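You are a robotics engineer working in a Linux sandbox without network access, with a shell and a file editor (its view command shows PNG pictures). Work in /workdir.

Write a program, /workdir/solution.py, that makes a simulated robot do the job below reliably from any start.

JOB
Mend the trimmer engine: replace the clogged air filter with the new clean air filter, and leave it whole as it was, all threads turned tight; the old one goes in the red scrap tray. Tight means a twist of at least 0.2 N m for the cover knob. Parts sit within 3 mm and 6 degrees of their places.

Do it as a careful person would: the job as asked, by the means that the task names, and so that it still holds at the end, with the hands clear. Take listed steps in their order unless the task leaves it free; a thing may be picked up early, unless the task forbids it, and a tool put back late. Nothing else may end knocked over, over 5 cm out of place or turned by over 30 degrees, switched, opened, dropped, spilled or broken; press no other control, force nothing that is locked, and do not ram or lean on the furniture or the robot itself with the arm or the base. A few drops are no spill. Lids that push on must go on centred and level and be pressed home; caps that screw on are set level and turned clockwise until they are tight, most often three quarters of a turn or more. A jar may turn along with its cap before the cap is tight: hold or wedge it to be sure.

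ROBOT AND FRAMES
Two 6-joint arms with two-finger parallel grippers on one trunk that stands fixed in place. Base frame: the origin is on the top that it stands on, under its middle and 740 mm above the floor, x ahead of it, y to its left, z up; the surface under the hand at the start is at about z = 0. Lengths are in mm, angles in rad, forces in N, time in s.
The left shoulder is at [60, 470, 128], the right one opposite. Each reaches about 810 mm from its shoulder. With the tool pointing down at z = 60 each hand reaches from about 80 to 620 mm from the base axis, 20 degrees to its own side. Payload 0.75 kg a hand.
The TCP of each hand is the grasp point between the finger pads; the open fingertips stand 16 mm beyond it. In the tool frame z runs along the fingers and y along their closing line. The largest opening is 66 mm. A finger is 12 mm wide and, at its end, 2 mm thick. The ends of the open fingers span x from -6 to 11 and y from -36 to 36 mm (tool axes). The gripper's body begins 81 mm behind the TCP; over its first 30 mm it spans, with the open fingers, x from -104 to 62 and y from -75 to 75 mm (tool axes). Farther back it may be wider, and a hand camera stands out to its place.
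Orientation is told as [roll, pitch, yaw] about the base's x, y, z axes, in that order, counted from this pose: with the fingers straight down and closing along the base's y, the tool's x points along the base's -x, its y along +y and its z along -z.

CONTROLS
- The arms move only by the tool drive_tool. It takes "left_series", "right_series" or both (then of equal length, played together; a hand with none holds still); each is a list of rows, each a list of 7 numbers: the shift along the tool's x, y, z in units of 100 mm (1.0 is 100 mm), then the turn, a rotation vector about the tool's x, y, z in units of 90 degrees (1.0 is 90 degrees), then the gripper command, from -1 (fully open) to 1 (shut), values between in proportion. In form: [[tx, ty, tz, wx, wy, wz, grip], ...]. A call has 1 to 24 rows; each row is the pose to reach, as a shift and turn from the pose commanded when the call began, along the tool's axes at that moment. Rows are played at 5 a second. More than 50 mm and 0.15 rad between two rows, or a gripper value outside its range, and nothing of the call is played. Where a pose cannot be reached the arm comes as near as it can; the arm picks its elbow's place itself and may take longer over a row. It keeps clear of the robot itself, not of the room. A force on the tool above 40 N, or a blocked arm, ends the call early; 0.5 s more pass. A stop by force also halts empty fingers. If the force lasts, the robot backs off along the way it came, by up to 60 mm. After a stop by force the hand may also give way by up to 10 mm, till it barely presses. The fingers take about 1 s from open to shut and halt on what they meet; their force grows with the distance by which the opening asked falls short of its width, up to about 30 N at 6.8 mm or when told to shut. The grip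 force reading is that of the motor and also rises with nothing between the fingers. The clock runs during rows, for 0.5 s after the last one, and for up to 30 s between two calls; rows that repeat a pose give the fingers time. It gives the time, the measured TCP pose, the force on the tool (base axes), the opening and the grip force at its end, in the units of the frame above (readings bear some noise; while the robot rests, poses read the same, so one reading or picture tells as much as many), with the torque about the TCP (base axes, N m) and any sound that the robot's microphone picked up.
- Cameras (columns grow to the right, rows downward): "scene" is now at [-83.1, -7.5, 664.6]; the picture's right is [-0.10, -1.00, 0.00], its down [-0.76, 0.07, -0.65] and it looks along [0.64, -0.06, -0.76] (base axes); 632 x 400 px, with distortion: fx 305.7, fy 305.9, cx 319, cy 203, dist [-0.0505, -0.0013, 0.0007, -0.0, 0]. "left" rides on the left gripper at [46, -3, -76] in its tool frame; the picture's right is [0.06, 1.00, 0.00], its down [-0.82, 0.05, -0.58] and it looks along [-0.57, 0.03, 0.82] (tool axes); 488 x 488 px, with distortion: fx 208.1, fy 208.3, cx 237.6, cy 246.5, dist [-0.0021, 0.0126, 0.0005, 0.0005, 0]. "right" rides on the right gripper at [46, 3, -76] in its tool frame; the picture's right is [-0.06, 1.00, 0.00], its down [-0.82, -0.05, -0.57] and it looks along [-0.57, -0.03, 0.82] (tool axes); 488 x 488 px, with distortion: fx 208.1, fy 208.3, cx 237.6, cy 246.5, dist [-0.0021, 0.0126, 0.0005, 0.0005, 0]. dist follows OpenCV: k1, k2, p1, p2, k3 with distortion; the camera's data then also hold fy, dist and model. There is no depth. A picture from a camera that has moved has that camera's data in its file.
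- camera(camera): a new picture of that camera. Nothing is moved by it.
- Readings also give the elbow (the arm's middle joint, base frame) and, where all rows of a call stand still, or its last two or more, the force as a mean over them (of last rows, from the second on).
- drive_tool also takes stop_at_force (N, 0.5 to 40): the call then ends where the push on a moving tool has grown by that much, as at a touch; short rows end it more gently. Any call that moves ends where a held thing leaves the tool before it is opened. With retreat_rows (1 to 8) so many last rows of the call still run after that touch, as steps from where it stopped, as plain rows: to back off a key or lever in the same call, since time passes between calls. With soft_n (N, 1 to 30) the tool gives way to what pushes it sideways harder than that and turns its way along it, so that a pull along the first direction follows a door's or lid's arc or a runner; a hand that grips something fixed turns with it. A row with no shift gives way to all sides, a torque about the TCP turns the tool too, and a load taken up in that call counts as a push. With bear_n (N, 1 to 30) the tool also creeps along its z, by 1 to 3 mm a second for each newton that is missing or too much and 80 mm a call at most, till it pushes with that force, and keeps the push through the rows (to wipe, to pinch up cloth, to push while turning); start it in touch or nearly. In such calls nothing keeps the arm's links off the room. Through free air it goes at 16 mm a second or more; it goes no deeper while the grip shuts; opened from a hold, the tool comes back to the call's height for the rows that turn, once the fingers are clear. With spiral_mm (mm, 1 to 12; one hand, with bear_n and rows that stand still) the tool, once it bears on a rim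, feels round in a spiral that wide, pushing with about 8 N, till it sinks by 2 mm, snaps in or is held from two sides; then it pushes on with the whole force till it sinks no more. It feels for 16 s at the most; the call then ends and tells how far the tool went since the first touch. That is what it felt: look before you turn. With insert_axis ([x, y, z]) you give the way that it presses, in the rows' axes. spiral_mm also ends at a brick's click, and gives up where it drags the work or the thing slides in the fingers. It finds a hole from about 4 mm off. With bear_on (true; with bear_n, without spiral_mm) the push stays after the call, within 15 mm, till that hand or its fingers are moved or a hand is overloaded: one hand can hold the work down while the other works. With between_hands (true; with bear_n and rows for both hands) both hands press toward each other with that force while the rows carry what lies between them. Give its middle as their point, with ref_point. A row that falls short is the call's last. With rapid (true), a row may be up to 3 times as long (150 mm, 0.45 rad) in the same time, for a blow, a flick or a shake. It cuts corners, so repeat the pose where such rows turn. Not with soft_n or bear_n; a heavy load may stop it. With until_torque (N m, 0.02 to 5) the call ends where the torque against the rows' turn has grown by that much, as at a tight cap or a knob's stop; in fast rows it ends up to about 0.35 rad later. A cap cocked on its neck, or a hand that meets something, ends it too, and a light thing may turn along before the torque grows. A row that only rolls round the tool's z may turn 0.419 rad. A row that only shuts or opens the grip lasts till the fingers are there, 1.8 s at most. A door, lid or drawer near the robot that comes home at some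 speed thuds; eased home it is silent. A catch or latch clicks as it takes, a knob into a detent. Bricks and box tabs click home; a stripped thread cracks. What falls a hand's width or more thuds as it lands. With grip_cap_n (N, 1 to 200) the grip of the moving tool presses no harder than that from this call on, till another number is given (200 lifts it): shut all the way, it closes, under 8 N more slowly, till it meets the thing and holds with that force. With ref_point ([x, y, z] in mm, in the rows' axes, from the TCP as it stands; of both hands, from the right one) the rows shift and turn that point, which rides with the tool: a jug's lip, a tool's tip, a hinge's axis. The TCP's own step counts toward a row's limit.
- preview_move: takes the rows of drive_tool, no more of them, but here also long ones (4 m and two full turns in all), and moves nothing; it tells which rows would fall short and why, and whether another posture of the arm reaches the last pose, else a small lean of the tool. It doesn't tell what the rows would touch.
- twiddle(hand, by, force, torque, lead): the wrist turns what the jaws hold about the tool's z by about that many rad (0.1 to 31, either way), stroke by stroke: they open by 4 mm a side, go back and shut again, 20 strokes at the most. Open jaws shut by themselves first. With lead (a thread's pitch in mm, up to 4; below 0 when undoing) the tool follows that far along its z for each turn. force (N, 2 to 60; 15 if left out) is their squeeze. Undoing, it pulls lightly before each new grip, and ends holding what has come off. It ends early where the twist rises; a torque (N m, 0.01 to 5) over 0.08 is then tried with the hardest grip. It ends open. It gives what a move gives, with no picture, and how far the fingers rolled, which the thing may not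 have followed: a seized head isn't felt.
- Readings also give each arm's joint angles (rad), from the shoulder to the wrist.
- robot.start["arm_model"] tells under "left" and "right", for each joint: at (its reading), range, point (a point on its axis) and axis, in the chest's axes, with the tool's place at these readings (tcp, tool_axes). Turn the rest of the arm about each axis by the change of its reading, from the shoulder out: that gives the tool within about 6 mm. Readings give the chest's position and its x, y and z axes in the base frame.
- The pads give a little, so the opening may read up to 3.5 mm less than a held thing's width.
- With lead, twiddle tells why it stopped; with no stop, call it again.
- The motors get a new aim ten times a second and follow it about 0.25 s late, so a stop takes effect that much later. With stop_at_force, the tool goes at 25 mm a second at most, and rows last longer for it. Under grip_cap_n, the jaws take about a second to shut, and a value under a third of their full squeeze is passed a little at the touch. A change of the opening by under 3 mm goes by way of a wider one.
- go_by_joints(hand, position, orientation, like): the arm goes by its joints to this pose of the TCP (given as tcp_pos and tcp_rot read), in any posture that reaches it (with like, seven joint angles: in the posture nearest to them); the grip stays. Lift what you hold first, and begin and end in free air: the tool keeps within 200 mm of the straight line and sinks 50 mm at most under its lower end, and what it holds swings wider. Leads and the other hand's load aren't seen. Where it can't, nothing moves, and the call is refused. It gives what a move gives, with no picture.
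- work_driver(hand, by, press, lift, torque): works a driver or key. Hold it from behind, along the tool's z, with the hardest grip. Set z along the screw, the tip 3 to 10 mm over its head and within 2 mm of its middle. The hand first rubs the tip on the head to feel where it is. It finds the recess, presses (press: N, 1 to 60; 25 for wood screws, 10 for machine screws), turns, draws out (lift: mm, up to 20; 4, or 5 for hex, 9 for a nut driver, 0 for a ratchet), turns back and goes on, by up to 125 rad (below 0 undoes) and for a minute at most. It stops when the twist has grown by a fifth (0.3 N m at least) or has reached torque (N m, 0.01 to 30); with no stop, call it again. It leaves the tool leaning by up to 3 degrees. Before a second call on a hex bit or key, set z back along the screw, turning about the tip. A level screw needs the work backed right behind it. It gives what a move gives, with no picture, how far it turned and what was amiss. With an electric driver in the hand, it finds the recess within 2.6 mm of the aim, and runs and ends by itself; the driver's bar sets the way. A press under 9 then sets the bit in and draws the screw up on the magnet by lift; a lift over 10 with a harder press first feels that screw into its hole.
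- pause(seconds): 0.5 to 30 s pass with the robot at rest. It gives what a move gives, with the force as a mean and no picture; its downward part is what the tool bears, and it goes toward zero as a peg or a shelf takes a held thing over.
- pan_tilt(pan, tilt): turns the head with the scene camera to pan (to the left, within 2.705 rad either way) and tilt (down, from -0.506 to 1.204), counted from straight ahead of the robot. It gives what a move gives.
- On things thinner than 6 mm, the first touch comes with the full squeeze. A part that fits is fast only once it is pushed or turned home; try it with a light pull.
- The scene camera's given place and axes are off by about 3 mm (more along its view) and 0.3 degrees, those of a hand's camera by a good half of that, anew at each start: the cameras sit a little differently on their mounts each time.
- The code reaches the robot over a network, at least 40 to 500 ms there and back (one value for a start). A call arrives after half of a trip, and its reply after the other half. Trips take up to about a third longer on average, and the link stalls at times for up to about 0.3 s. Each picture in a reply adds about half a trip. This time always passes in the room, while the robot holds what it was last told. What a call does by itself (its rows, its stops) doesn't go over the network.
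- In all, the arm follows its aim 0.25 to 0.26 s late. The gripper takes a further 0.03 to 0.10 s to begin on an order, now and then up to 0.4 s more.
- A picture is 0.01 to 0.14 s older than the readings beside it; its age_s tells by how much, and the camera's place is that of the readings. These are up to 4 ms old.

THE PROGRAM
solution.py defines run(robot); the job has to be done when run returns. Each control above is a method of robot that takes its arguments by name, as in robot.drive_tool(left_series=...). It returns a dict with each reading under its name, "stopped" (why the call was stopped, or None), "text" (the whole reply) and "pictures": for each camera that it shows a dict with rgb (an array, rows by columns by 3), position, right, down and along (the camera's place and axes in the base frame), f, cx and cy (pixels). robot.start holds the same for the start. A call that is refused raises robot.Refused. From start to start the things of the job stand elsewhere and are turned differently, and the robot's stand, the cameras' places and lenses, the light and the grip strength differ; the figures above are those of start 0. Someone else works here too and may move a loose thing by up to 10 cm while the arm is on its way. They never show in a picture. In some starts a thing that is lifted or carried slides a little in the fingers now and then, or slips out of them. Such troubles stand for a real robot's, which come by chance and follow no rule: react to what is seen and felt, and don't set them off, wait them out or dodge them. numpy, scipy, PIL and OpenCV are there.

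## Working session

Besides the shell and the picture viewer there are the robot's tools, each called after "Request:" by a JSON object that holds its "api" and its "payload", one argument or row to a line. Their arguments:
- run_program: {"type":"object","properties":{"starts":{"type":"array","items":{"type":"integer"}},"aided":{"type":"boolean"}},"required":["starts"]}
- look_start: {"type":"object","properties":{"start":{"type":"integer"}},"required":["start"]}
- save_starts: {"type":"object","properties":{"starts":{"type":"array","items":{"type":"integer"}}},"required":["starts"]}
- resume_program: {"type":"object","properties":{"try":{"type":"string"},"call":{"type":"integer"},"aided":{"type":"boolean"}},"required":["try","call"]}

Start 0 reads:
time: 0.0
left_tcp_pos: [305.8, 177.1, 323.0]
left_tcp_rot: [0.012, 0.01, -0.004]
left_wrist_force: [0.5, -1.0, 0.8]
left_moment: [0.01, 0.0, 0.03]
left_width: 65.8
left_gripper_force: 0.0
left_joint angles: [0.873, 0.157, 0.0, 1.047, 0.002, 1.955, 0.869]
left_elbow: [127.5, 387.7, 415.2]
right_tcp_pos: [278.4, -77.0, 322.5]
right_tcp_rot: [-0.014, 0.007, 0.005]
right_wrist_force: [0.8, 1.9, 1.6]
right_moment: [-0.05, 0.04, -0.01]
right_width: 65.9
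right_gripper_force: 0.1
right_joint angles: [1.063, 0.522, 0.0, 0.471, 0.0, 2.164, 1.058]
right_elbow: [156.7, -295.1, 357.6]
chest position: [0.1, -0.0, 128.2]
chest axes: [[1.0, 0.0004, 0.0], [-0.0004, 1.0, 0.0], [0.0, 0.0, 1.0]]
head pan, tilt: [-0.098, 0.867]
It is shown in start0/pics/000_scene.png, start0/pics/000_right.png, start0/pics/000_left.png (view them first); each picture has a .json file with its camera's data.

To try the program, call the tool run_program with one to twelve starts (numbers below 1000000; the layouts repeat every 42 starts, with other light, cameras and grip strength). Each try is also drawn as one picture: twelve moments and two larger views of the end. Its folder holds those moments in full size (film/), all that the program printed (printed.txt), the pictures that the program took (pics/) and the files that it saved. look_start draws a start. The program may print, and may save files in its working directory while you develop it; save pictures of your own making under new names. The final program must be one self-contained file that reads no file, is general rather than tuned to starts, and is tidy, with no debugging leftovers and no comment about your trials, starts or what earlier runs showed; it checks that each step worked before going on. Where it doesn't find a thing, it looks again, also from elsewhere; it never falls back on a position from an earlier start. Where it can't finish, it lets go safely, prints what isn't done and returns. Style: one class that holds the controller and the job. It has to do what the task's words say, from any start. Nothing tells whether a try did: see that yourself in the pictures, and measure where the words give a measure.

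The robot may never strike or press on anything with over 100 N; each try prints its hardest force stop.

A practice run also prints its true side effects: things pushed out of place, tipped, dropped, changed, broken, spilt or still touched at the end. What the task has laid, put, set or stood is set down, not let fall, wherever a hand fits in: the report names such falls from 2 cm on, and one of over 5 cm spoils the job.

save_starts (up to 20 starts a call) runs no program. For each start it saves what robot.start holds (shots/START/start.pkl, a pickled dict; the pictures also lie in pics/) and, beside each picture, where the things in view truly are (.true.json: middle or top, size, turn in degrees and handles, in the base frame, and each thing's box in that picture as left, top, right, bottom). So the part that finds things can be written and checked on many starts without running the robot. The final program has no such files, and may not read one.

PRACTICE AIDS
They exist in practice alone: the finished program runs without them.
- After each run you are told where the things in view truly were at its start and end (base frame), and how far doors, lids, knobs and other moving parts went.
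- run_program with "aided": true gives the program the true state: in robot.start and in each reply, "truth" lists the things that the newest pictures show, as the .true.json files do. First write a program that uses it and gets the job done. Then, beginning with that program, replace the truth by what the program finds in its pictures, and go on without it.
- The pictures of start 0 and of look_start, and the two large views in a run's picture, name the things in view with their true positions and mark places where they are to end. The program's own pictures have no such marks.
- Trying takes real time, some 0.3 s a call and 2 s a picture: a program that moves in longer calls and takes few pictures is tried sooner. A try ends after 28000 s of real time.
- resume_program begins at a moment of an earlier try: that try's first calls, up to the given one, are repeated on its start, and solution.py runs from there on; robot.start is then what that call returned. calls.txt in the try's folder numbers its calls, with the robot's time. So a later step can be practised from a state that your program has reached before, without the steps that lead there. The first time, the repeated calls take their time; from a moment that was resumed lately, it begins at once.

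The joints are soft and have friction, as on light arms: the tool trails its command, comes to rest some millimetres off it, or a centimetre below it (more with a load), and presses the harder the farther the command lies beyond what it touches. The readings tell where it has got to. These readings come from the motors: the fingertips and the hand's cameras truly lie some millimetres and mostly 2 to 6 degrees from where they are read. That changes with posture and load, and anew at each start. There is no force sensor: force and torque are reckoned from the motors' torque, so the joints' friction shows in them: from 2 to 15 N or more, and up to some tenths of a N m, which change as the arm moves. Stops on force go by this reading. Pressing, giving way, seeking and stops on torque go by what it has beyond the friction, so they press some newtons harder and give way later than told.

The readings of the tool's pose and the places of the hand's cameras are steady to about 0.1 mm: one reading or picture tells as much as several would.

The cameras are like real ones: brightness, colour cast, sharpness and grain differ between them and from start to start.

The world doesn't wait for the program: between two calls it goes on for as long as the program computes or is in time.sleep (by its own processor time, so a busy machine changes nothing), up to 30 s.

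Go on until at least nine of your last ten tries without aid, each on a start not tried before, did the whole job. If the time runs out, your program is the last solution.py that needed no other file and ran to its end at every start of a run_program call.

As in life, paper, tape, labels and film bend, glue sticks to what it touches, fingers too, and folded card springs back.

```bash
cd /workdir; ls -laR . | head -50; cat start0/pics/*.json; nproc; free -g; python3 -c "import cv2, scipy, numpy; print(cv2.__version__, scipy.__version__, numpy.__version__)"; pip list 2>/dev/null
```

```text
.:
total 16
drwxr-xr-x  4 agent agent 4096 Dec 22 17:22 .
drwxr-xr-x 22 root  root  4096 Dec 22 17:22 ..
drwxr-xr-x  2 agent agent 4096 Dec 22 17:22 pics
drwxr-xr-x  3 agent agent 4096 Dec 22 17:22 start0

./pics:
total 8
drwxr-xr-x 2 agent agent 4096 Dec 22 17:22 .
drwxr-xr-x 4 agent agent 4096 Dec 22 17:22 ..

./start0:
total 12
drwxr-xr-x 3 agent agent 4096 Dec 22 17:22 .
drwxr-xr-x 4 agent agent 4096 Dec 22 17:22 ..
drwxr-xr-x 2 agent agent 4096 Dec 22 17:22 pics

./start0/pics:
total 924
drwxr-xr-x 2 agent agent   4096 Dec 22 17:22 .
drwxr-xr-x 3 agent agent   4096 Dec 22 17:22 ..
-rw-r--r-- 1 agent agent    271 Jan  1  1970 000_left.json
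-rw-r--r-- 1 agent agent 288119 Jan  1  1970 000_left.png
-rw-r--r-- 1 agent agent    273 Jan  1  1970 000_right.json
-rw-r--r-- 1 agent agent 303346 Jan  1  1970 000_right.png
-rw-r--r-- 1 agent agent    272 Jan  1  1970 000_scene.json
-rw-r--r-- 1 agent agent 325215 Jan  1  1970 000_scene.png
{"position": [260.2, 173.2, 400.4], "right": [-0.0576, 0.9983, 0.0126], "down": [0.8216, 0.0403, 0.5686], "along": [0.567, 0.043, -0.8225], "f": 208.1, "cx": 237.6, "cy": 246.5, "fy": 208.3, "dist": [-0.0021, 0.0126, 0.0005, 0.0005, 0], "model": "radial", "age_s": 0.037}{"position": [232.8, -73.0, 399.0], "right": [0.053, 0.9985, -0.0134], "down": [0.8203, -0.0359, 0.5709], "along": [0.5696, -0.0413, -0.821], "f": 208.1, "cx": 237.6, "cy": 246.5, "fy": 208.3, "dist": [-0.0021, 0.0126, 0.0005, 0.0005, 0], "model": "radial", "age_s": 0.023}{"position": [-83.1, -7.5, 664.6], "right": [-0.0965, -0.9953, 0.0], "down": [-0.7591, 0.0736, -0.6468], "along": [0.6438, -0.0624, -0.7626], "f": 305.7, "cx": 319.0, "cy": 203.0, "fy": 305.9, "dist": [-0.0505, -0.0013, 0.0007, -0.0, 0], "model": "radial", "age_s": 0.039}2
               total        used        free      shared  buff/cache   available
Mem:               3           0           3           0           0           3
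Swap:              0           0           0
4.12.0 1.16.1 2.3.5
```

View /workdir/start0/pics/000_scene.png

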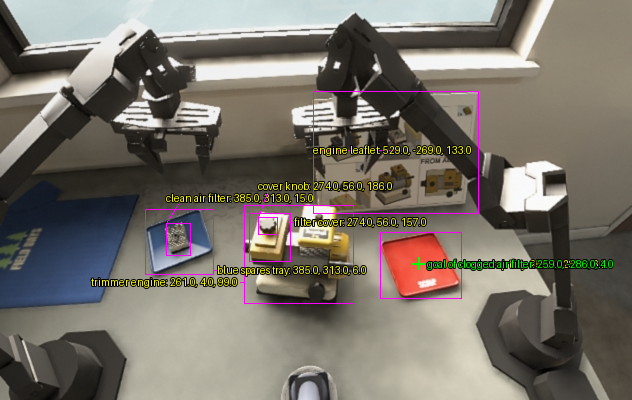

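View /workdir/start0/pics/000_right.png

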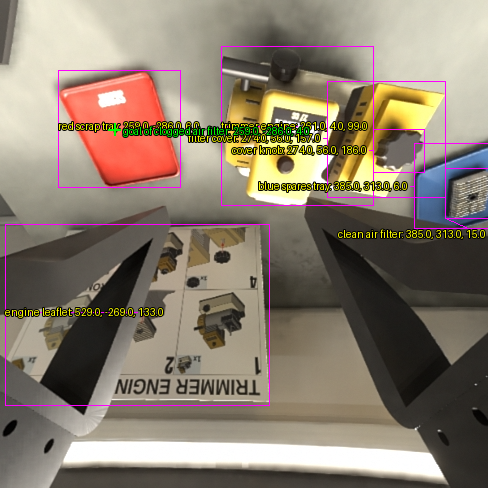

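View /workdir/start0/pics/000_left.png

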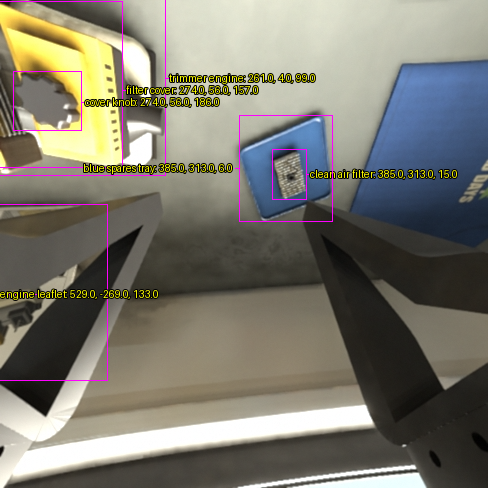

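Request:
{"api": "save_starts", "payload": {
  "starts": [0,1,2,3,4,5,6,7,8,9,10,11,12,13,14,15,16,17,18,19]
}}

```text
shots/0: start.pkl, pics/000_scene.true.json, pics/000_right.true.json, pics/000_left.true.json
shots/1: start.pkl, pics/000_scene.true.json, pics/000_right.true.json, pics/000_left.true.json
shots/2: start.pkl, pics/000_scene.true.json, pics/000_right.true.json, pics/000_left.true.json
shots/3: start.pkl, pics/000_scene.true.json, pics/000_right.true.json, pics/000_left.true.json
shots/4: start.pkl, pics/000_scene.true.json, pics/000_right.true.json, pics/000_left.true.json
shots/5: start.pkl, pics/000_scene.true.json, pics/000_right.true.json, pics/000_left.true.json
shots/6: start.pkl, pics/000_scene.true.json, pics/000_right.true.json, pics/000_left.true.json
shots/7: start.pkl, pics/000_scene.true.json, pics/000_right.true.json, pics/000_left.true.json
shots/8: start.pkl, pics/000_scene.true.json, pics/000_right.true.json, pics/000_left.true.json
shots/9: start.pkl, pics/000_scene.true.json, pics/000_right.true.json, pics/000_left.true.json
shots/10: start.pkl, pics/000_scene.true.json, pics/000_right.true.json, pics/000_left.true.json
shots/11: start.pkl, pics/000_scene.true.json, pics/000_right.true.json, pics/000_left.true.json
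shots/12: start.pkl, pics/000_scene.true.json, pics/000_right.true.json, pics/000_left.true.json
shots/13: start.pkl, pics/000_scene.true.json, pics/000_right.true.json, pics/000_left.true.json
shots/14: start.pkl, pics/000_scene.true.json, pics/000_right.true.json, pics/000_left.true.json
shots/15: start.pkl, pics/000_scene.true.json, pics/000_right.true.json, pics/000_left.true.json
shots/16: start.pkl, pics/000_scene.true.json, pics/000_right.true.json, pics/000_left.true.json
shots/17: start.pkl, pics/000_scene.true.json, pics/000_right.true.json, pics/000_left.true.json
shots/18: start.pkl, pics/000_scene.true.json, pics/000_right.true.json, pics/000_left.true.json
shots/19: start.pkl, pics/000_scene.true.json, pics/000_right.true.json, pics/000_left.true.json
```

Request:
{"api": "look_start", "payload": {
  "start": 1
}}

```text
time: 0.0
left_tcp_pos: [285.9, 209.2, 355.3]
left_tcp_rot: [0.012, 0.009, -0.002]
left_wrist_force: [1.0, 1.2, -0.4]
left_moment: [-0.01, -0.01, 0.0]
left_width: 66.0
left_gripper_force: 0.1
left_joint angles: [0.857, 0.063, 0.0, 1.056, 0.0, 2.039, 0.855]
left_elbow: [111.2, 411.4, 422.9]
right_tcp_pos: [300.7, -470.1, 325.3]
right_tcp_rot: [-0.002, 0.011, 0.002]
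right_wrist_force: [0.0, -0.2, -0.4]
right_moment: [-0.01, -0.02, 0.02]
right_width: 66.2
right_gripper_force: 0.1
right_joint angles: [0.0, -0.333, 0.0, 1.585, -0.002, 1.901, -0.003]
right_elbow: [20.7, -471.0, 428.9]
chest position: [0.1, -0.1, 128.0]
chest axes: [[1.0, 0.0, 0.0], [0.0, 1.0, 0.0], [0.0, 0.0, 1.0]]
head pan, tilt: [-0.185, 0.939]
pictures: runs/002_start1/pics/000_scene.png, runs/002_start1/pics/000_right.png, runs/002_start1/pics/000_left.png
```

```bash
cd /workdir; cat shots/0/pics/000_scene.true.json; echo; ls shots/0/pics; python3 -c "
import pickle
d=pickle.load(open('shots/0/start.pkl','rb'))
for k,v in d.items():
    if k=='pictures':
        for c,p in v.items(): print(c,{a:(b if a!='rgb' else b.shape) for a,b in p.items()})
    else: print(k,repr(v))
"
```

```text
{"time_s": 0.0, "things": [{"name": "trimmer engine", "centre": [261.0, 4.0, 99.0], "size": [234.0, 160.0, 197.0], "yaw": -102.0, "tilt": 0, "foot_top_z": [0.0, 197.0], "box": [244, 205, 353, 303]}, {"name": "clean air filter", "centre": [385.0, 313.0, 15.0], "size": [45.0, 76.0, 22.0], "yaw": -69.0, "tilt": 0, "foot_top_z": [4.0, 26.0], "box": [166, 223, 190, 255]}, {"name": "filter cover", "centre": [274.0, 56.0, 157.0], "size": [60.0, 94.0, 38.0], "yaw": -102.0, "tilt": 0, "foot_top_z": [138.0, 176.0], "box": [249, 213, 290, 261]}, {"name": "cover knob", "centre": [274.0, 56.0, 186.0], "size": [34.0, 34.0, 20.0], "yaw": -102.0, "tilt": 0, "foot_top_z": [176.0, 196.0], "box": [258, 217, 277, 234]}, {"name": "scrap tray", "top": [259.0, -286.0, 4.0], "size": [144.0, 144.0], "yaw": -83.0}, {"name": "blue spares tray", "centre": [385.0, 313.0, 6.0], "size": [150.0, 150.0, 12.0], "yaw": -69.0, "tilt": 0, "foot_top_z": [0.0, 12.0], "box": [145, 209, 213, 274]}, {"name": "red scrap tray",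 "centre": [259.0, -286.0, 6.0], "size": [150.0, 150.0, 12.0], "yaw": -83.0, "tilt": 0, "foot_top_z": [0.0, 12.0], "box": [380, 232, 461, 298]}, {"name": "engine leaflet", "centre": [529.0, -269.0, 133.0], "size": [420.0, 193.0, 265.0], "yaw": -90.0, "tilt": 0, "foot_top_z": [0.0, 265.0], "box": [313, 91, 478, 213]}]}
000_left.json
000_left.png
000_left.true.json
000_right.json
000_right.png
000_right.true.json
000_scene.json
000_scene.png
000_scene.true.json
stopped None
text 'time: 0.0\nleft_tcp_pos: [305.8, 177.1, 323.0]\nleft_tcp_rot: [0.012, 0.01, -0.004]\nleft_wrist_force: [0.5, -1.0, 0.8]\nleft_moment: [0.01, 0.0, 0.03]\nleft_width: 65.8\nleft_gripper_force: 0.0\nleft_joint angles: [0.873, 0.157, 0.0, 1.047, 0.002, 1.955, 0.869]\nleft_elbow: [127.5, 387.7, 415.2]\nright_tcp_pos: [278.4, -77.0, 322.5]\nright_tcp_rot: [-0.014, 0.007, 0.005]\nright_wrist_force: [0.8, 1.9, 1.6]\nright_moment: [-0.05, 0.04, -0.01]\nright_width: 65.9\nright_gripper_force: 0.1\nright_joint angles: [1.063, 0.522, 0.0, 0.471, 0.0, 2.164, 1.058]\nright_elbow: [156.7, -295.1, 357.6]\nchest position: [0.1, -0.0, 128.2]\nchest axes: [[1.0, 0.0004, 0.0], [-0.0004, 1.0, 0.0], [0.0, 0.0, 1.0]]\nhead pan, tilt: [-0.098, 0.867]'
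time 0.0
left_tcp_pos [305.8, 177.1, 323.0]
left_tcp_rot [0.012, 0.01, -0.004]
left_wrist_force [0.5, -1.0, 0.8]
left_moment [0.01, 0.0, 0.03]
left_width 65.8
left_gripper_force 0.0
left_joint angles [0.873, 0.157, 0.0, 1.047, 0.002, 1.955, 0.869]
left_elbow [127.5, 387.7, 415.2]
right_tcp_pos [278.4, -77.0, 322.5]
right_tcp_rot [-0.014, 0.007, 0.005]
right_wrist_force [0.8, 1.9, 1.6]
right_moment [-0.05, 0.04, -0.01]
right_width 65.9
right_gripper_force 0.1
right_joint angles [1.063, 0.522, 0.0, 0.471, 0.0, 2.164, 1.058]
right_elbow [156.7, -295.1, 357.6]
chest position [0.1, -0.0, 128.2]
chest axes [[1.0, 0.0004, 0.0], [-0.0004, 1.0, 0.0], [0.0, 0.0, 1.0]]
head pan, tilt [-0.098, 0.867]
scene {'position': array([-83.1,  -7.5, 664.6]), 'right': array([-0.0965, -0.9953,  0.    ]), 'down': array([-0.7591,  0.0736, -0.6468]), 'along': array([ 0.6438, -0.0624, -0.7626]), 'f': 305.7, 'cx': 319.0, 'cy': 203.0, 'fy': 305.9, 'dist': array([-0.0505, -0.0013,  0.0007, -0.    ,  0.    ]), 'model': 'radial', 'age_s': 0.039, 'rgb': (400, 632, 3)}
right {'position': array([232.8, -73. , 399. ]), 'right': array([ 0.053 ,  0.9985, -0.0134]), 'down': array([ 0.8203, -0.0359,  0.5709]), 'along': array([ 0.5696, -0.0413, -0.821 ]), 'f': 208.1, 'cx': 237.6, 'cy': 246.5, 'fy': 208.3, 'dist': array([-0.0021,  0.0126,  0.0005,  0.0005,  0.    ]), 'model': 'radial', 'age_s': 0.023, 'rgb': (488, 488, 3)}
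left {'position': array([260.2, 173.2, 400.4]), 'right': array([-0.0576,  0.9983,  0.0126]), 'down': array([0.8216, 0.0403, 0.5686]), 'along': array([ 0.567 ,  0.043 , -0.8225]), 'f': 208.1, 'cx': 237.6, 'cy': 246.5, 'fy': 208.3, 'dist': array([-0.0021,  0.0126,  0.0005,  0.0005,  0.    ]), 'model': 'radial', 'age_s': 0.037, 'rgb': (488, 488, 3)}
arm_model {'left': {'at': [0.87214, 0.15621, 0.0, 1.04685, 0.00105, 1.95425, 0.86848], 'range': [[-3.05433, 3.05433], [-1.81514, 1.22173], [0.0, 0.0], [0.03491, 3.10669], [-3.05433, 3.05433], [-1.8326, 2.19911], [-3.05433, 3.05433]], 'point': [[60.0, 470.0, -48.0], [60.0, 470.0, 0.0], [60.0, 470.0, 0.0], [127.9, 389.2, 287.1], [247.9, 246.3, 359.0], [307.9, 174.8, 394.9], [306.8, 176.0, 290.2]], 'axis': [[0.0, 0.0, -1.0], [0.7657, 0.6432, 0.0], [0.0, 0.0, 0.0], [0.7657, 0.6432, 0.0], [-0.6002, 0.7145, -0.3594], [0.766, 0.6429, -0.001], [0.0109, -0.0114, 0.9999]], 'slides': [False, False, False, False, False, False, False], 'tcp': [305.8, 177.1, 195.2], 'tool_axes': [[-0.9999, 0.0032, 0.0102], [0.0033, 0.9999, 0.0114], [-0.0101, 0.0114, -0.9999]]}, 'right': {'at': [1.0636, 0.52203, 0.0, 0.47106, 0.00052, 2.16403, 1.05784], 'range': [[-3.05433, 3.05433], [-1.81514, 1.22173], [0.0, 0.0], [0.03491, 3.10669], [-3.05433, 3.05433], [-1.8326, 2.19911], [-3.05433, 3.05433]], 'point': [[60.0, -470.0, -48.0], [60.0, -470.0, 0.0], [60.0, -470.0, 0.0], [157.7, -294.1, 230.4], [239.1, -147.7, 339.6], [279.8, -74.5, 394.2], [279.0, -75.9, 289.5]], 'axis': [[0.0, 0.0, 1.0], [-0.8741, 0.4858, 0.0], [0.0, 0.0, 0.0], [-0.8741, 0.4858, 0.0], [0.4069, 0.7322, 0.5461], [-0.8742, 0.4855, 0.0004], [-0.008, -0.0134, -0.9999]], 'slides': [False, False, False, False, False, False, False], 'tcp': [278.3, -77.2, 194.5], 'tool_axes': [[-1.0, -0.0052, 0.0072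], [-0.0053, 0.9999, -0.0134], [-0.0072, -0.0134, -0.9999]]}}
```

Request:
{"api": "save_starts", "payload": {
  "starts": [20,21,22,23,24,25,26,27,28,29,30,31,32,33,34,35,36,37,38,39]
}}

```text
shots/20: start.pkl, pics/000_scene.true.json, pics/000_right.true.json, pics/000_left.true.json
shots/21: start.pkl, pics/000_scene.true.json, pics/000_right.true.json, pics/000_left.true.json
shots/22: start.pkl, pics/000_scene.true.json, pics/000_right.true.json, pics/000_left.true.json
shots/23: start.pkl, pics/000_scene.true.json, pics/000_right.true.json, pics/000_left.true.json
shots/24: start.pkl, pics/000_scene.true.json, pics/000_right.true.json, pics/000_left.true.json
shots/25: start.pkl, pics/000_scene.true.json, pics/000_right.true.json, pics/000_left.true.json
shots/26: start.pkl, pics/000_scene.true.json, pics/000_right.true.json, pics/000_left.true.json
shots/27: start.pkl, pics/000_scene.true.json, pics/000_right.true.json, pics/000_left.true.json
shots/28: start.pkl, pics/000_scene.true.json, pics/000_right.true.json, pics/000_left.true.json
shots/29: start.pkl, pics/000_scene.true.json, pics/000_right.true.json, pics/000_left.true.json
shots/30: start.pkl, pics/000_scene.true.json, pics/000_right.true.json, pics/000_left.true.json
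shots/31: start.pkl, pics/000_scene.true.json, pics/000_right.true.json, pics/000_left.true.json
shots/32: start.pkl, pics/000_scene.true.json, pics/000_right.true.json, pics/000_left.true.json
shots/33: start.pkl, pics/000_scene.true.json, pics/000_right.true.json, pics/000_left.true.json
shots/34: start.pkl, pics/000_scene.true.json, pics/000_right.true.json, pics/000_left.true.json
shots/35: start.pkl, pics/000_scene.true.json, pics/000_right.true.json, pics/000_left.true.json
shots/36: start.pkl, pics/000_scene.true.json, pics/000_right.true.json, pics/000_left.true.json
shots/37: start.pkl, pics/000_scene.true.json, pics/000_right.true.json, pics/000_left.true.json
shots/38: start.pkl, pics/000_scene.true.json, pics/000_right.true.json, pics/000_left.true.json
shots/39: start.pkl, pics/000_scene.true.json, pics/000_right.true.json, pics/000_left.true.json
```

View /workdir/runs/002_start1/pics/000_scene.png

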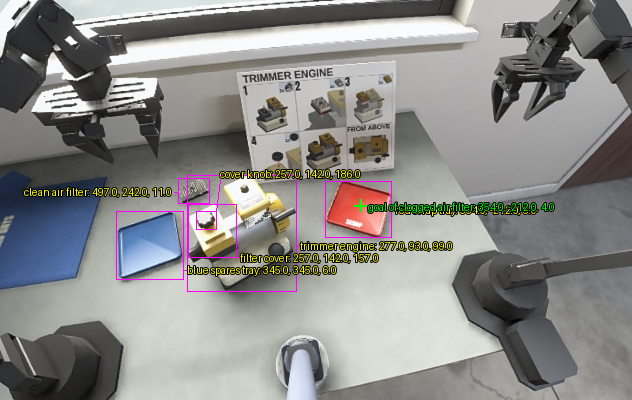

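Request:
{"api": "save_starts", "payload": {
  "starts": [40,41,42,43]
}}

```text
shots/40: start.pkl, pics/000_scene.true.json, pics/000_right.true.json, pics/000_left.true.json
shots/41: start.pkl, pics/000_scene.true.json, pics/000_right.true.json, pics/000_left.true.json
shots/42: start.pkl, pics/000_scene.true.json, pics/000_right.true.json, pics/000_left.true.json
shots/43: start.pkl, pics/000_scene.true.json, pics/000_right.true.json, pics/000_left.true.json
```

```bash
cd /workdir; cat > tab.py <<'E'
import json,pickle,numpy as np
for s in range(44):
    T={}
    for c in ['left','right','scene']:
        for t in json.load(open(f'shots/{s}/pics/000_{c}.true.json'))['things']: T[t['name']]=t
    d=pickle.load(open(f'shots/{s}/start.pkl','rb'))
    def f(n):
        if n not in T: return '   ---   '
        t=T[n]; return '%4d %4d %3d y%4d'%(*t['centre'],t['yaw'])
    print(s,'E',f('trimmer engine'),'|K',f('cover knob'),'|F',f('clean air filter'),'|B',f('blue spares tray'),'|R',f('red scrap tray'),'|L',f('engine leaflet'), [n for n in T if n not in ('trimmer engine','cover knob','clean air filter','blue spares tray','red scrap tray','engine leaflet','filter cover','scrap tray')])
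for s in range(44):
    d=pickle.load(open(f'shots/{s}/start.pkl','rb'))
    print(s,d['left_tcp_pos'],d['right_tcp_pos'],d['head pan, tilt'],d['chest position'],d['pictures']['scene']['position'],d['pictures']['scene']['f'],d['pictures']['left']['f'],d['pictures']['left']['rgb'].shape,d['pictures']['scene']['rgb'].shape,d['arm_model']['left']['point'][1])
E
python3 tab.py
```

```text
0 E  261    4  99 y-102 |K  274   56 186 y-102 |F  385  313  15 y -69 |B  385  313   6 y -69 |R  259 -286   6 y -83 |L  529 -269 133 y -90 []
1 E  277   93  99 y -67 |K  257  142 186 y -67 |F  497  242  11 y  21 |B  345  345   6 y -77 |R  354 -212   6 y-120 |L    ---    []
2 E  178   41  99 y -74 |K  165   92 186 y -74 |F  407  223  11 y 127 |B  278  365   6 y -88 |R  251 -228   6 y -81 |L  510 -218 133 y -95 []
3 E  261   45  99 y -71 |K  246   96 186 y -71 |F  241  352  15 y  65 |B  262  326   6 y -96 |R  311 -262   6 y-107 |L  549 -316 133 y -85 []
4 E  323   33  99 y-116 |K  348   80 186 y-116 |F  354  305  15 y-148 |B  354  319   6 y-104 |R  340 -250   6 y-110 |L  563 -339 133 y -88 []
5 E  207   21  99 y -58 |K  180   67 186 y -58 |F  375  326  15 y -46 |B  394  334   6 y -93 |R  324 -268   6 y -68 |L  547 -302 133 y -91 []
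6 E  241  -30  99 y -97 |K  249   22 186 y -97 |F  386  321  15 y -95 |B  386  321   6 y -95 |R  278 -266   6 y -78 |L  519 -203 133 y -90 []
7 E  256   10  99 y-131 |K  293   48 186 y-131 |F  352  304  15 y  47 |B  376  289   6 y-102 |R  248 -259   6 y -98 |L  530 -239 133 y -87 []
8 E  251   36  99 y -50 |K  218   77 186 y -50 |F  210  244  11 y  85 |B  406  382   6 y-100 |R  283 -227   6 y -76 |L  548 -241 133 y -99 []
9 E  217   38  99 y -64 |K  195   86 186 y -64 |F  324  217  11 y  94 |B  259  389   6 y -95 |R  200 -215   6 y-111 |L  494 -273 133 y -92 []
10 E  238   57  99 y -94 |K  244  109 186 y -94 |F  288  294  15 y-151 |B  299  316   6 y -56 |R  269 -266   6 y -74 |L  541 -248 133 y -89 []
11 E  227   85  99 y -63 |K  204  134 186 y -63 |F  279  371  15 y  18 |B  244  387   6 y -90 |R  331 -236   6 y-122 |L    ---    []
12 E  333  101  99 y -38 |K  292  135 186 y -38 |F  306  302  15 y -84 |B  333  353   6 y -84 |R  213 -195   6 y -71 |L  502 -273 133 y -85 []
13 E  307   38  99 y-157 |K  356   57 186 y-157 |F  319  258  15 y 115 |B  297  274   6 y-118 |R  287 -257   6 y-103 |L  540 -335 133 y -85 []
14 E  157    5  99 y -93 |K  162   57 186 y -93 |F  318   88  11 y  52 |B  330  244   6 y -79 |R  205 -291   6 y -72 |L  512 -353 133 y -96 []
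15 E  293   14  99 y -77 |K  283   66 186 y -77 |F  236  206  11 y -67 |B  269  329   6 y -65 |R  326 -237   6 y-115 |L  567 -322 133 y -90 []
16 E  175  -18  99 y -78 |K  166   34 186 y -78 |F  252  244  15 y-172 |B  288  254   6 y -67 |R  221 -319   6 y -71 |L  488 -344 133 y -88 []
17 E  198   32  99 y-104 |K  213   83 186 y-104 |F  377  159  11 y  56 |B  352  335   6 y -96 |R  332 -211   6 y -82 |L  607 -271 133 y -86 []
18 E  300   24  99 y -92 |K  304   77 186 y -92 |F  296  204  11 y -19 |B  332  375   6 y -58 |R  261 -247   6 y -78 |L  525 -271 133 y -92 []
19 E  215   10  99 y-131 |K  251   49 186 y-131 |F  341  345  15 y-143 |B  333  312   6 y -64 |R  266 -266   6 y -90 |L  556 -205 133 y -97 []
20 E  213   52  99 y-105 |K  229  103 186 y-105 |F  293  329  15 y  40 |B  312  339   6 y -77 |R  271 -208   6 y-103 |L  537 -272 133 y -95 []
21 E  237   38  99 y-101 |K  250   89 186 y-101 |F  387  335  15 y  56 |B  408  332   6 y -81 |R  315 -233   6 y -76 |L  560 -283 133 y -95 []
22 E  258   32  99 y -82 |K  253   85 186 y -82 |F  247  302  15 y -90 |B  287  292   6 y -56 |R  221 -227   6 y-101 |L  506 -288 133 y -93 []
23 E  208    9  99 y -84 |K  204   62 186 y -84 |F  396  310  15 y-149 |B  373  323   6 y-126 |R  318 -243   6 y -76 |L  555 -313 133 y -94 []
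24 E  183   78  99 y -94 |K  189  130 186 y -94 |F  280  304  15 y-163 |B  247  316   6 y -85 |R  228 -178   6 y-102 |L  506 -283 133 y -85 []
25 E  158   -6  99 y -90 |K  159   47 186 y -90 |F  302  153  11 y-111 |B  280  319   6 y -73 |R  215 -233   6 y -98 |L  491 -242 133 y -83 []
26 E  247  -39  99 y-102 |K  260   13 186 y-102 |F  280  211  15 y -58 |B  279  251   6 y -56 |R  199 -314   6 y -61 |L  489 -275 133 y -84 []
27 E  181   54  99 y -72 |K  167  105 186 y -72 |F  256  319  15 y -24 |B  275  349   6 y -78 |R  200 -244   6 y-113 |L  484 -249 133 y -93 []
28 E  236   81  99 y -85 |K  233  134 186 y -85 |F  347  336  15 y -71 |B  347  336   6 y -71 |R  206 -181   6 y -86 |L  529 -224 133 y -91 []
29 E  199   57  99 y-102 |K  212  108 186 y-102 |F  349  286  15 y-126 |B  326  312   6 y -82 |R  272 -299   6 y -83 |L  518 -328 133 y -94 []
30 E  211   48  99 y-133 |K  248   86 186 y-133 |F  251  363  15 y 100 |B  270  338   6 y -73 |R  274 -265   6 y -97 |L  566 -286 133 y -95 []
31 E  202  -35  99 y -56 |K  174   10 186 y -56 |F  393  -71  11 y 176 |B  285  263   6 y -75 |R  266 -345   6 y-114 |L  541 -366 133 y -97 ['blue t-shirt']
32 E  219   37  99 y -49 |K  186   79 186 y -49 |F  333  274  15 y  82 |B  323  296   6 y-103 |R  317 -220   6 y-104 |L  556 -248 133 y -90 []
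33 E  270   -7  99 y -63 |K  248   41 186 y -63 |F  250  271  15 y 128 |B  245  300   6 y-106 |R  260 -269   6 y-100 |L  477 -390 133 y -89 []
34 E  263  -13  99 y-115 |K  287   35 186 y-115 |F  257  303  15 y-148 |B  237  288   6 y-126 |R  276 -344   6 y-109 |L  509 -288 133 y -87 []
35 E  319  -42  99 y-141 |K  362  -11 186 y-141 |F  388  213  15 y -40 |B  368  214   6 y -58 |R  278 -359   6 y -74 |L  543 -420 133 y -96 ['blue t-shirt']
36 E  328   16  99 y -69 |K  310   67 186 y -69 |F  166   42  11 y 176 |B  320  278   6 y -63 |R  281 -298   6 y -82 |L  509 -379 133 y -89 []
37 E  213   32  99 y -61 |K  189   79 186 y -61 |F  315  390  15 y -90 |B  331  367   6 y -80 |R  303 -234   6 y -70 |L  562 -198 133 y -92 []
38 E  242   27  99 y-147 |K  287   54 186 y-147 |F  354  270  15 y  36 |B  334  290   6 y -80 |R  324 -210   6 y-102 |L  543 -246 133 y -88 []
39 E  235    9  99 y -76 |K  224   61 186 y -76 |F  380  349  15 y-177 |B  352  338   6 y-106 |R  243 -252   6 y -87 |L  553 -243 133 y -91 []
40 E  318  115  99 y -43 |K  281  153 186 y -43 |F  219  389  15 y  14 |B  245  368   6 y-111 |R    ---    |L  490 -278 133 y -90 []
41 E  325   47  99 y -90 |K  328  100 186 y -90 |F  176  187  11 y 172 |B  350  379   6 y -66 |R  220 -218   6 y -83 |L  525 -258 133 y -91 []
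42 E  261    4  99 y-102 |K  274   56 186 y-102 |F  386  312  15 y -69 |B  386  312   6 y -69 |R  259 -286   6 y -83 |L  528 -269 133 y -90 []
43 E  277   93  99 y -67 |K  257  142 186 y -67 |F  497  242  11 y  21 |B  345  345   6 y -77 |R  354 -212   6 y-120 |L    ---    []
0 [305.8, 177.1, 323.0] [278.4, -77.0, 322.5] [-0.098, 0.867] [0.1, -0.0, 128.2] [-83.1  -7.5 664.6] 305.7 208.1 (488, 488, 3) (400, 632, 3) [60.0, 470.0, 0.0]
1 [285.9, 209.2, 355.3] [300.7, -470.1, 325.3] [-0.185, 0.939] [0.1, -0.1, 128.0] [-87.9 -13.5 659.2] 293.7 208.1 (488, 488, 3) (400, 632, 3) [60.0, 470.0, 0.0]
2 [304.2, 180.8, 323.2] [300.6, -469.7, 325.0] [0.073, 1.117] [0.0, -0.2, 128.0] [-98.2   4.5 647.1] 352.5 208.1 (488, 488, 3) (400, 632, 3) [60.0, 470.0, 0.0]
3 [315.3, 274.4, 323.8] [300.7, -469.6, 325.0] [-0.016, 0.881] [-0.1, -0.1, 127.9] [-83.5  -1.2 663.4] 307.5 208.1 (488, 488, 3) (400, 632, 3) [60.0, 470.0, 0.0]
4 [291.6, 200.0, 323.3] [270.4, -101.0, 322.6] [-0.145, 0.894] [0.0, -0.0, 128.0] [-84.4 -11.1 661.8] 350.7 208.1 (488, 488, 3) (400, 632, 3) [60.0, 470.0, 0.0]
5 [308.1, 174.0, 323.0] [300.8, -470.0, 325.2] [0.086, 1.101] [0.1, 0.1, 128.0] [-97.1   5.4 648.1] 299.2 208.1 (488, 488, 3) (400, 632, 3) [60.0, 470.0, 0.0]
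6 [271.2, 98.9, 323.2] [273.8, -92.5, 322.8] [-0.079, 1.019] [-0.2, 0.0, 128.1] [-91.8  -5.4 653.5] 285.6 208.1 (488, 488, 3) (400, 632, 3) [60.0, 470.0, 0.0]
7 [310.6, 168.8, 323.0] [300.6, -470.6, 325.0] [0.072, 0.92] [0.0, -0.0, 127.8] [-85.8   5.3 660.6] 359.3 208.1 (488, 488, 3) (400, 632, 3) [60.0, 470.0, 0.0]
8 [299.8, 187.9, 323.8] [279.5, -73.6, 322.3] [-0.079, 1.012] [-0.1, 0.0, 128.2] [-91.3  -5.5 654. ] 283.8 208.1 (488, 488, 3) (400, 632, 3) [60.0, 470.0, 0.0]
9 [304.0, 180.9, 323.3] [300.6, -469.7, 325.0] [-0.143, 1.138] [0.1, 0.2, 127.9] [-100.2   -8.6  645.7] 280.3 208.1 (488, 488, 3) (400, 632, 3) [60.0, 470.0, 0.0]
10 [296.8, 193.1, 323.8] [300.7, -470.4, 324.9] [0.005, 1.058] [-0.0, -0.2, 127.9] [-9.410e+01  4.000e-01  6.509e+02] 329.1 208.1 (488, 488, 3) (400, 632, 3) [60.0, 470.0, 0.0]
11 [306.8, 342.1, 324.2] [300.8, -469.6, 325.1] [-0.059, 1.052] [0.1, 0.1, 128.0] [-93.8  -3.9 651.2] 352.7 208.1 (488, 488, 3) (400, 632, 3) [60.0, 470.0, 0.0]
12 [309.5, 282.0, 324.2] [300.3, -470.4, 325.0] [0.08, 0.899] [-0.1, -0.1, 128.0] [-84.6   6.  662.2] 293.5 208.1 (488, 488, 3) (400, 632, 3) [60.0, 470.0, 0.0]
13 [262.1, 121.3, 323.0] [270.9, -99.1, 322.5] [-0.161, 0.981] [-0.1, 0.1, 128.1] [-90.1 -11.4 656.1] 298.3 208.1 (488, 488, 3) (400, 632, 3) [60.0, 470.0, 0.0]
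14 [271.4, 98.6, 322.5] [260.3, -124.7, 323.1] [-0.19, 1.119] [0.1, 0.1, 128.0] [-99.3 -11.7 647. ] 334.5 208.1 (488, 488, 3) (400, 632, 3) [60.0, 470.0, 0.0]
15 [256.2, 134.6, 323.2] [300.4, -469.6, 325.4] [-0.002, 0.977] [0.1, -0.1, 128.1] [-8.850e+01 -1.000e-01  6.556e+02] 287.1 208.1 (488, 488, 3) (400, 632, 3) [60.0, 470.0, 0.0]
16 [268.6, 107.0, 322.5] [259.0, -126.3, 323.0] [0.11, 1.045] [0.0, 0.1, 127.9] [-93.6   7.2 651.6] 295.5 208.1 (488, 488, 3) (400, 632, 3) [60.0, 470.0, 0.0]
17 [257.4, 131.3, 322.9] [278.7, -75.3, 322.8] [0.176, 1.119] [-0.1, -0.1, 128.1] [-99.1  10.8 647. ] 321.8 208.1 (488, 488, 3) (400, 632, 3) [60.0, 470.0, 0.0]
18 [264.7, 115.1, 323.2] [266.7, -110.4, 322.7] [0.003, 0.981] [-0.1, -0.1, 128.0] [-8.910e+01  2.000e-01  6.562e+02] 339.0 208.1 (488, 488, 3) (400, 632, 3) [60.0, 470.0, 0.0]
19 [294.7, 195.6, 323.7] [300.7, -470.4, 325.3] [-0.072, 1.175] [0.0, 0.1, 128.2] [-102.4   -4.1  643.5] 319.3 208.1 (488, 488, 3) (400, 632, 3) [60.0, 470.0, 0.0]
20 [305.8, 285.9, 324.3] [300.5, -470.0, 325.0] [0.148, 1.105] [0.2, 0.1, 128.1] [-97.9   9.3 647.8] 343.9 208.1 (488, 488, 3) (400, 632, 3) [60.0, 470.0, 0.0]
21 [278.8, 217.8, 323.8] [300.7, -470.1, 325.2] [-0.12, 1.136] [0.2, -0.1, 128.1] [-99.9  -7.3 645.9] 333.7 208.1 (488, 488, 3) (400, 632, 3) [60.0, 470.0, 0.0]
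22 [270.5, 228.3, 324.0] [300.6, -469.6, 324.9] [0.037, 1.103] [-0.1, 0.0, 128.0] [-97.1   2.2 647.9] 362.5 208.1 (488, 488, 3) (400, 632, 3) [60.0, 470.0, 0.0]
23 [306.7, 176.5, 323.2] [271.3, -98.5, 322.7] [0.033, 1.061] [0.0, 0.2, 128.1] [-94.3   2.1 650.7] 309.6 208.1 (488, 488, 3) (400, 632, 3) [60.0, 470.0, 0.0]
24 [328.1, 378.4, 324.2] [300.7, -470.0, 324.9] [0.03, 1.086] [0.0, 0.2, 128.2] [-96.    1.9 649. ] 350.6 208.1 (488, 488, 3) (400, 632, 3) [60.0, 470.0, 0.0]
25 [258.0, 130.1, 323.4] [266.0, -112.7, 323.0] [-0.311, 1.201] [0.1, 0.2, 128.2] [-106.8  -17.1  642.2] 339.9 208.1 (488, 488, 3) (400, 632, 3) [60.0, 470.0, 0.0]
26 [267.8, 108.9, 322.9] [254.0, -137.6, 323.0] [-0.387, 1.049] [-0.1, -0.2, 128.1] [-98.3 -25.2 651.5] 289.9 208.1 (488, 488, 3) (400, 632, 3) [60.0, 470.0, 0.0]
27 [302.6, 289.3, 323.7] [300.4, -470.6, 325.2] [-0.119, 0.979] [0.0, -0.0, 128.1] [-89.6  -8.3 656.2] 298.0 208.1 (488, 488, 3) (400, 632, 3) [60.0, 470.0, 0.0]
28 [309.2, 354.8, 324.2] [300.7, -470.1, 325.0] [-0.035, 1.012] [-0.1, 0.0, 127.9] [-91.1  -2.4 653.9] 348.3 208.1 (488, 488, 3) (400, 632, 3) [60.0, 470.0, 0.0]
29 [287.0, 207.3, 354.2] [300.8, -470.6, 325.4] [0.14, 0.944] [0.0, -0.0, 128.2] [-87.6  10.1 658.7] 289.9 208.1 (488, 488, 3) (400, 632, 3) [60.0, 470.0, 0.0]
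30 [289.3, 203.3, 323.9] [300.5, -470.0, 325.2] [-0.087, 0.946] [-0.0, 0.1, 128.0] [-87.4  -6.3 658.6] 319.1 208.1 (488, 488, 3) (400, 632, 3) [60.0, 470.0, 0.0]
31 [300.9, 469.9, 324.4] [269.5, -229.4, 324.4] [0.009, 0.988] [-0.0, -0.1, 128.0] [-8.960e+01  6.000e-01  6.556e+02] 282.2 208.1 (488, 488, 3) (400, 632, 3) [60.0, 470.0, 0.0]
32 [287.7, 206.3, 323.3] [300.5, -470.1, 325.1] [-0.199, 0.941] [-0.2, -0.0, 128.0] [-88.2 -14.5 659. ] 282.2 208.1 (488, 488, 3) (400, 632, 3) [60.0, 470.0, 0.0]
33 [254.0, 137.5, 322.9] [272.9, -94.4, 322.6] [-0.056, 0.979] [0.0, -0.0, 128.0] [-89.1  -4.  656.2] 299.1 208.1 (488, 488, 3) (400, 632, 3) [60.0, 470.0, 0.0]
34 [271.6, 96.4, 322.8] [254.7, -135.6, 323.1] [0.026, 0.995] [0.1, -0.1, 127.8] [-90.1   1.8 655.1] 290.8 208.1 (488, 488, 3) (400, 632, 3) [60.0, 470.0, 0.0]
35 [300.3, 469.9, 325.2] [301.4, -184.7, 323.8] [-0.337, 1.019] [-0.1, 0.1, 128.2] [-95.4 -22.6 653.5] 303.3 208.1 (488, 488, 3) (400, 632, 3) [60.0, 470.0, 0.0]
36 [272.2, 97.1, 322.5] [255.5, -134.6, 323.0] [-0.283, 0.941] [-0.2, -0.0, 128.0] [-89.7 -20.4 659. ] 340.4 208.1 (488, 488, 3) (400, 632, 3) [60.0, 470.0, 0.0]
37 [285.9, 208.0, 323.7] [300.7, -470.5, 325.0] [-0.059, 0.998] [0.1, 0.0, 128.0] [-90.3  -4.2 654.9] 361.6 208.1 (488, 488, 3) (400, 632, 3) [60.0, 470.0, 0.0]
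38 [294.5, 196.3, 323.5] [300.7, -469.7, 325.1] [-0.031, 0.972] [-0.0, 0.2, 128.0] [-88.7  -2.1 656.7] 350.7 208.1 (488, 488, 3) (400, 632, 3) [60.0, 470.0, 0.0]
39 [281.2, 214.6, 323.9] [276.7, -83.2, 322.3] [0.028, 1.03] [-0.1, -0.2, 127.9] [-92.3   1.9 652.7] 334.0 208.1 (488, 488, 3) (400, 632, 3) [60.0, 470.0, 0.0]
40 [287.5, 305.0, 362.5] [300.6, -470.3, 324.8] [0.391, 1.026] [-0.1, -0.0, 128.0] [-97.1  25.8 652.9] 317.0 208.1 (488, 488, 3) (400, 632, 3) [60.0, 470.0, 0.0]
41 [281.2, 214.1, 323.6] [300.6, -470.0, 325.2] [0.155, 0.874] [-0.1, 0.1, 128.1] [-84.1  11.9 663.9] 314.5 208.1 (488, 488, 3) (400, 632, 3) [60.0, 470.0, 0.0]
42 [258.6, 127.7, 323.1] [276.5, -83.4, 322.8] [0.044, 0.885] [-0.1, 0.1, 127.8] [-83.8   3.4 663.2] 324.0 208.1 (488, 488, 3) (400, 632, 3) [60.0, 470.0, 0.0]
43 [315.7, 275.2, 324.2] [300.8, -470.2, 325.2] [0.237, 0.965] [-0.0, 0.1, 127.9] [-90.2  16.9 657.2] 330.9 208.1 (488, 488, 3) (400, 632, 3) [60.0, 470.0, 0.0]
```

```bash
cd /workdir; cat > mont.py <<'E'
import sys,cv2,numpy as np
def mont(files,cols,scale=1.0,labels=None,crop=None):
    ims=[]
    for i,f in enumerate(files):
        im=cv2.imread(f) if isinstance(f,str) else f
        if crop: im=im[crop[1]:crop[3],crop[0]:crop[2]]
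        im=cv2.resize(im,None,fx=scale,fy=scale,interpolation=cv2.INTER_AREA if scale<1 else cv2.INTER_CUBIC)
        if labels: cv2.putText(im,str(labels[i]),(4,16),0,0.55,(255,0,255),2)
        ims.append(im)
    h=max(i.shape[0] for i in ims); w=max(i.shape[1] for i in ims)
    rows=(len(ims)+cols-1)//cols
    out=np.zeros((rows*h,cols*w,3),np.uint8)
    for i,im in enumerate(ims): out[i//cols*h:i//cols*h+im.shape[0],i%cols*w:i%cols*w+im.shape[1]]=im
    return out
if __name__=='__main__':
    out,cols,scale=sys.argv[1],int(sys.argv[2]),float(sys.argv[3])
    fs=sys.argv[4:]
    cv2.imwrite(out,mont(fs,cols,scale,[f.split('/')[-1][:-4] for f in fs]))
E
mkdir -p v; python3 -c "
from mont import *
cv2.imwrite('v/a.png',mont([f'shots/{s}/pics/000_scene.png' for s in range(2,14)],3,1.0,list(range(2,14))))
im=cv2.imread('shots/1/pics/000_scene.png')
cv2.imwrite('v/b.png',cv2.resize(im[50:310,160:420],None,fx=4,fy=4,interpolation=cv2.INTER_CUBIC))
"
```

```text
(no output)
```

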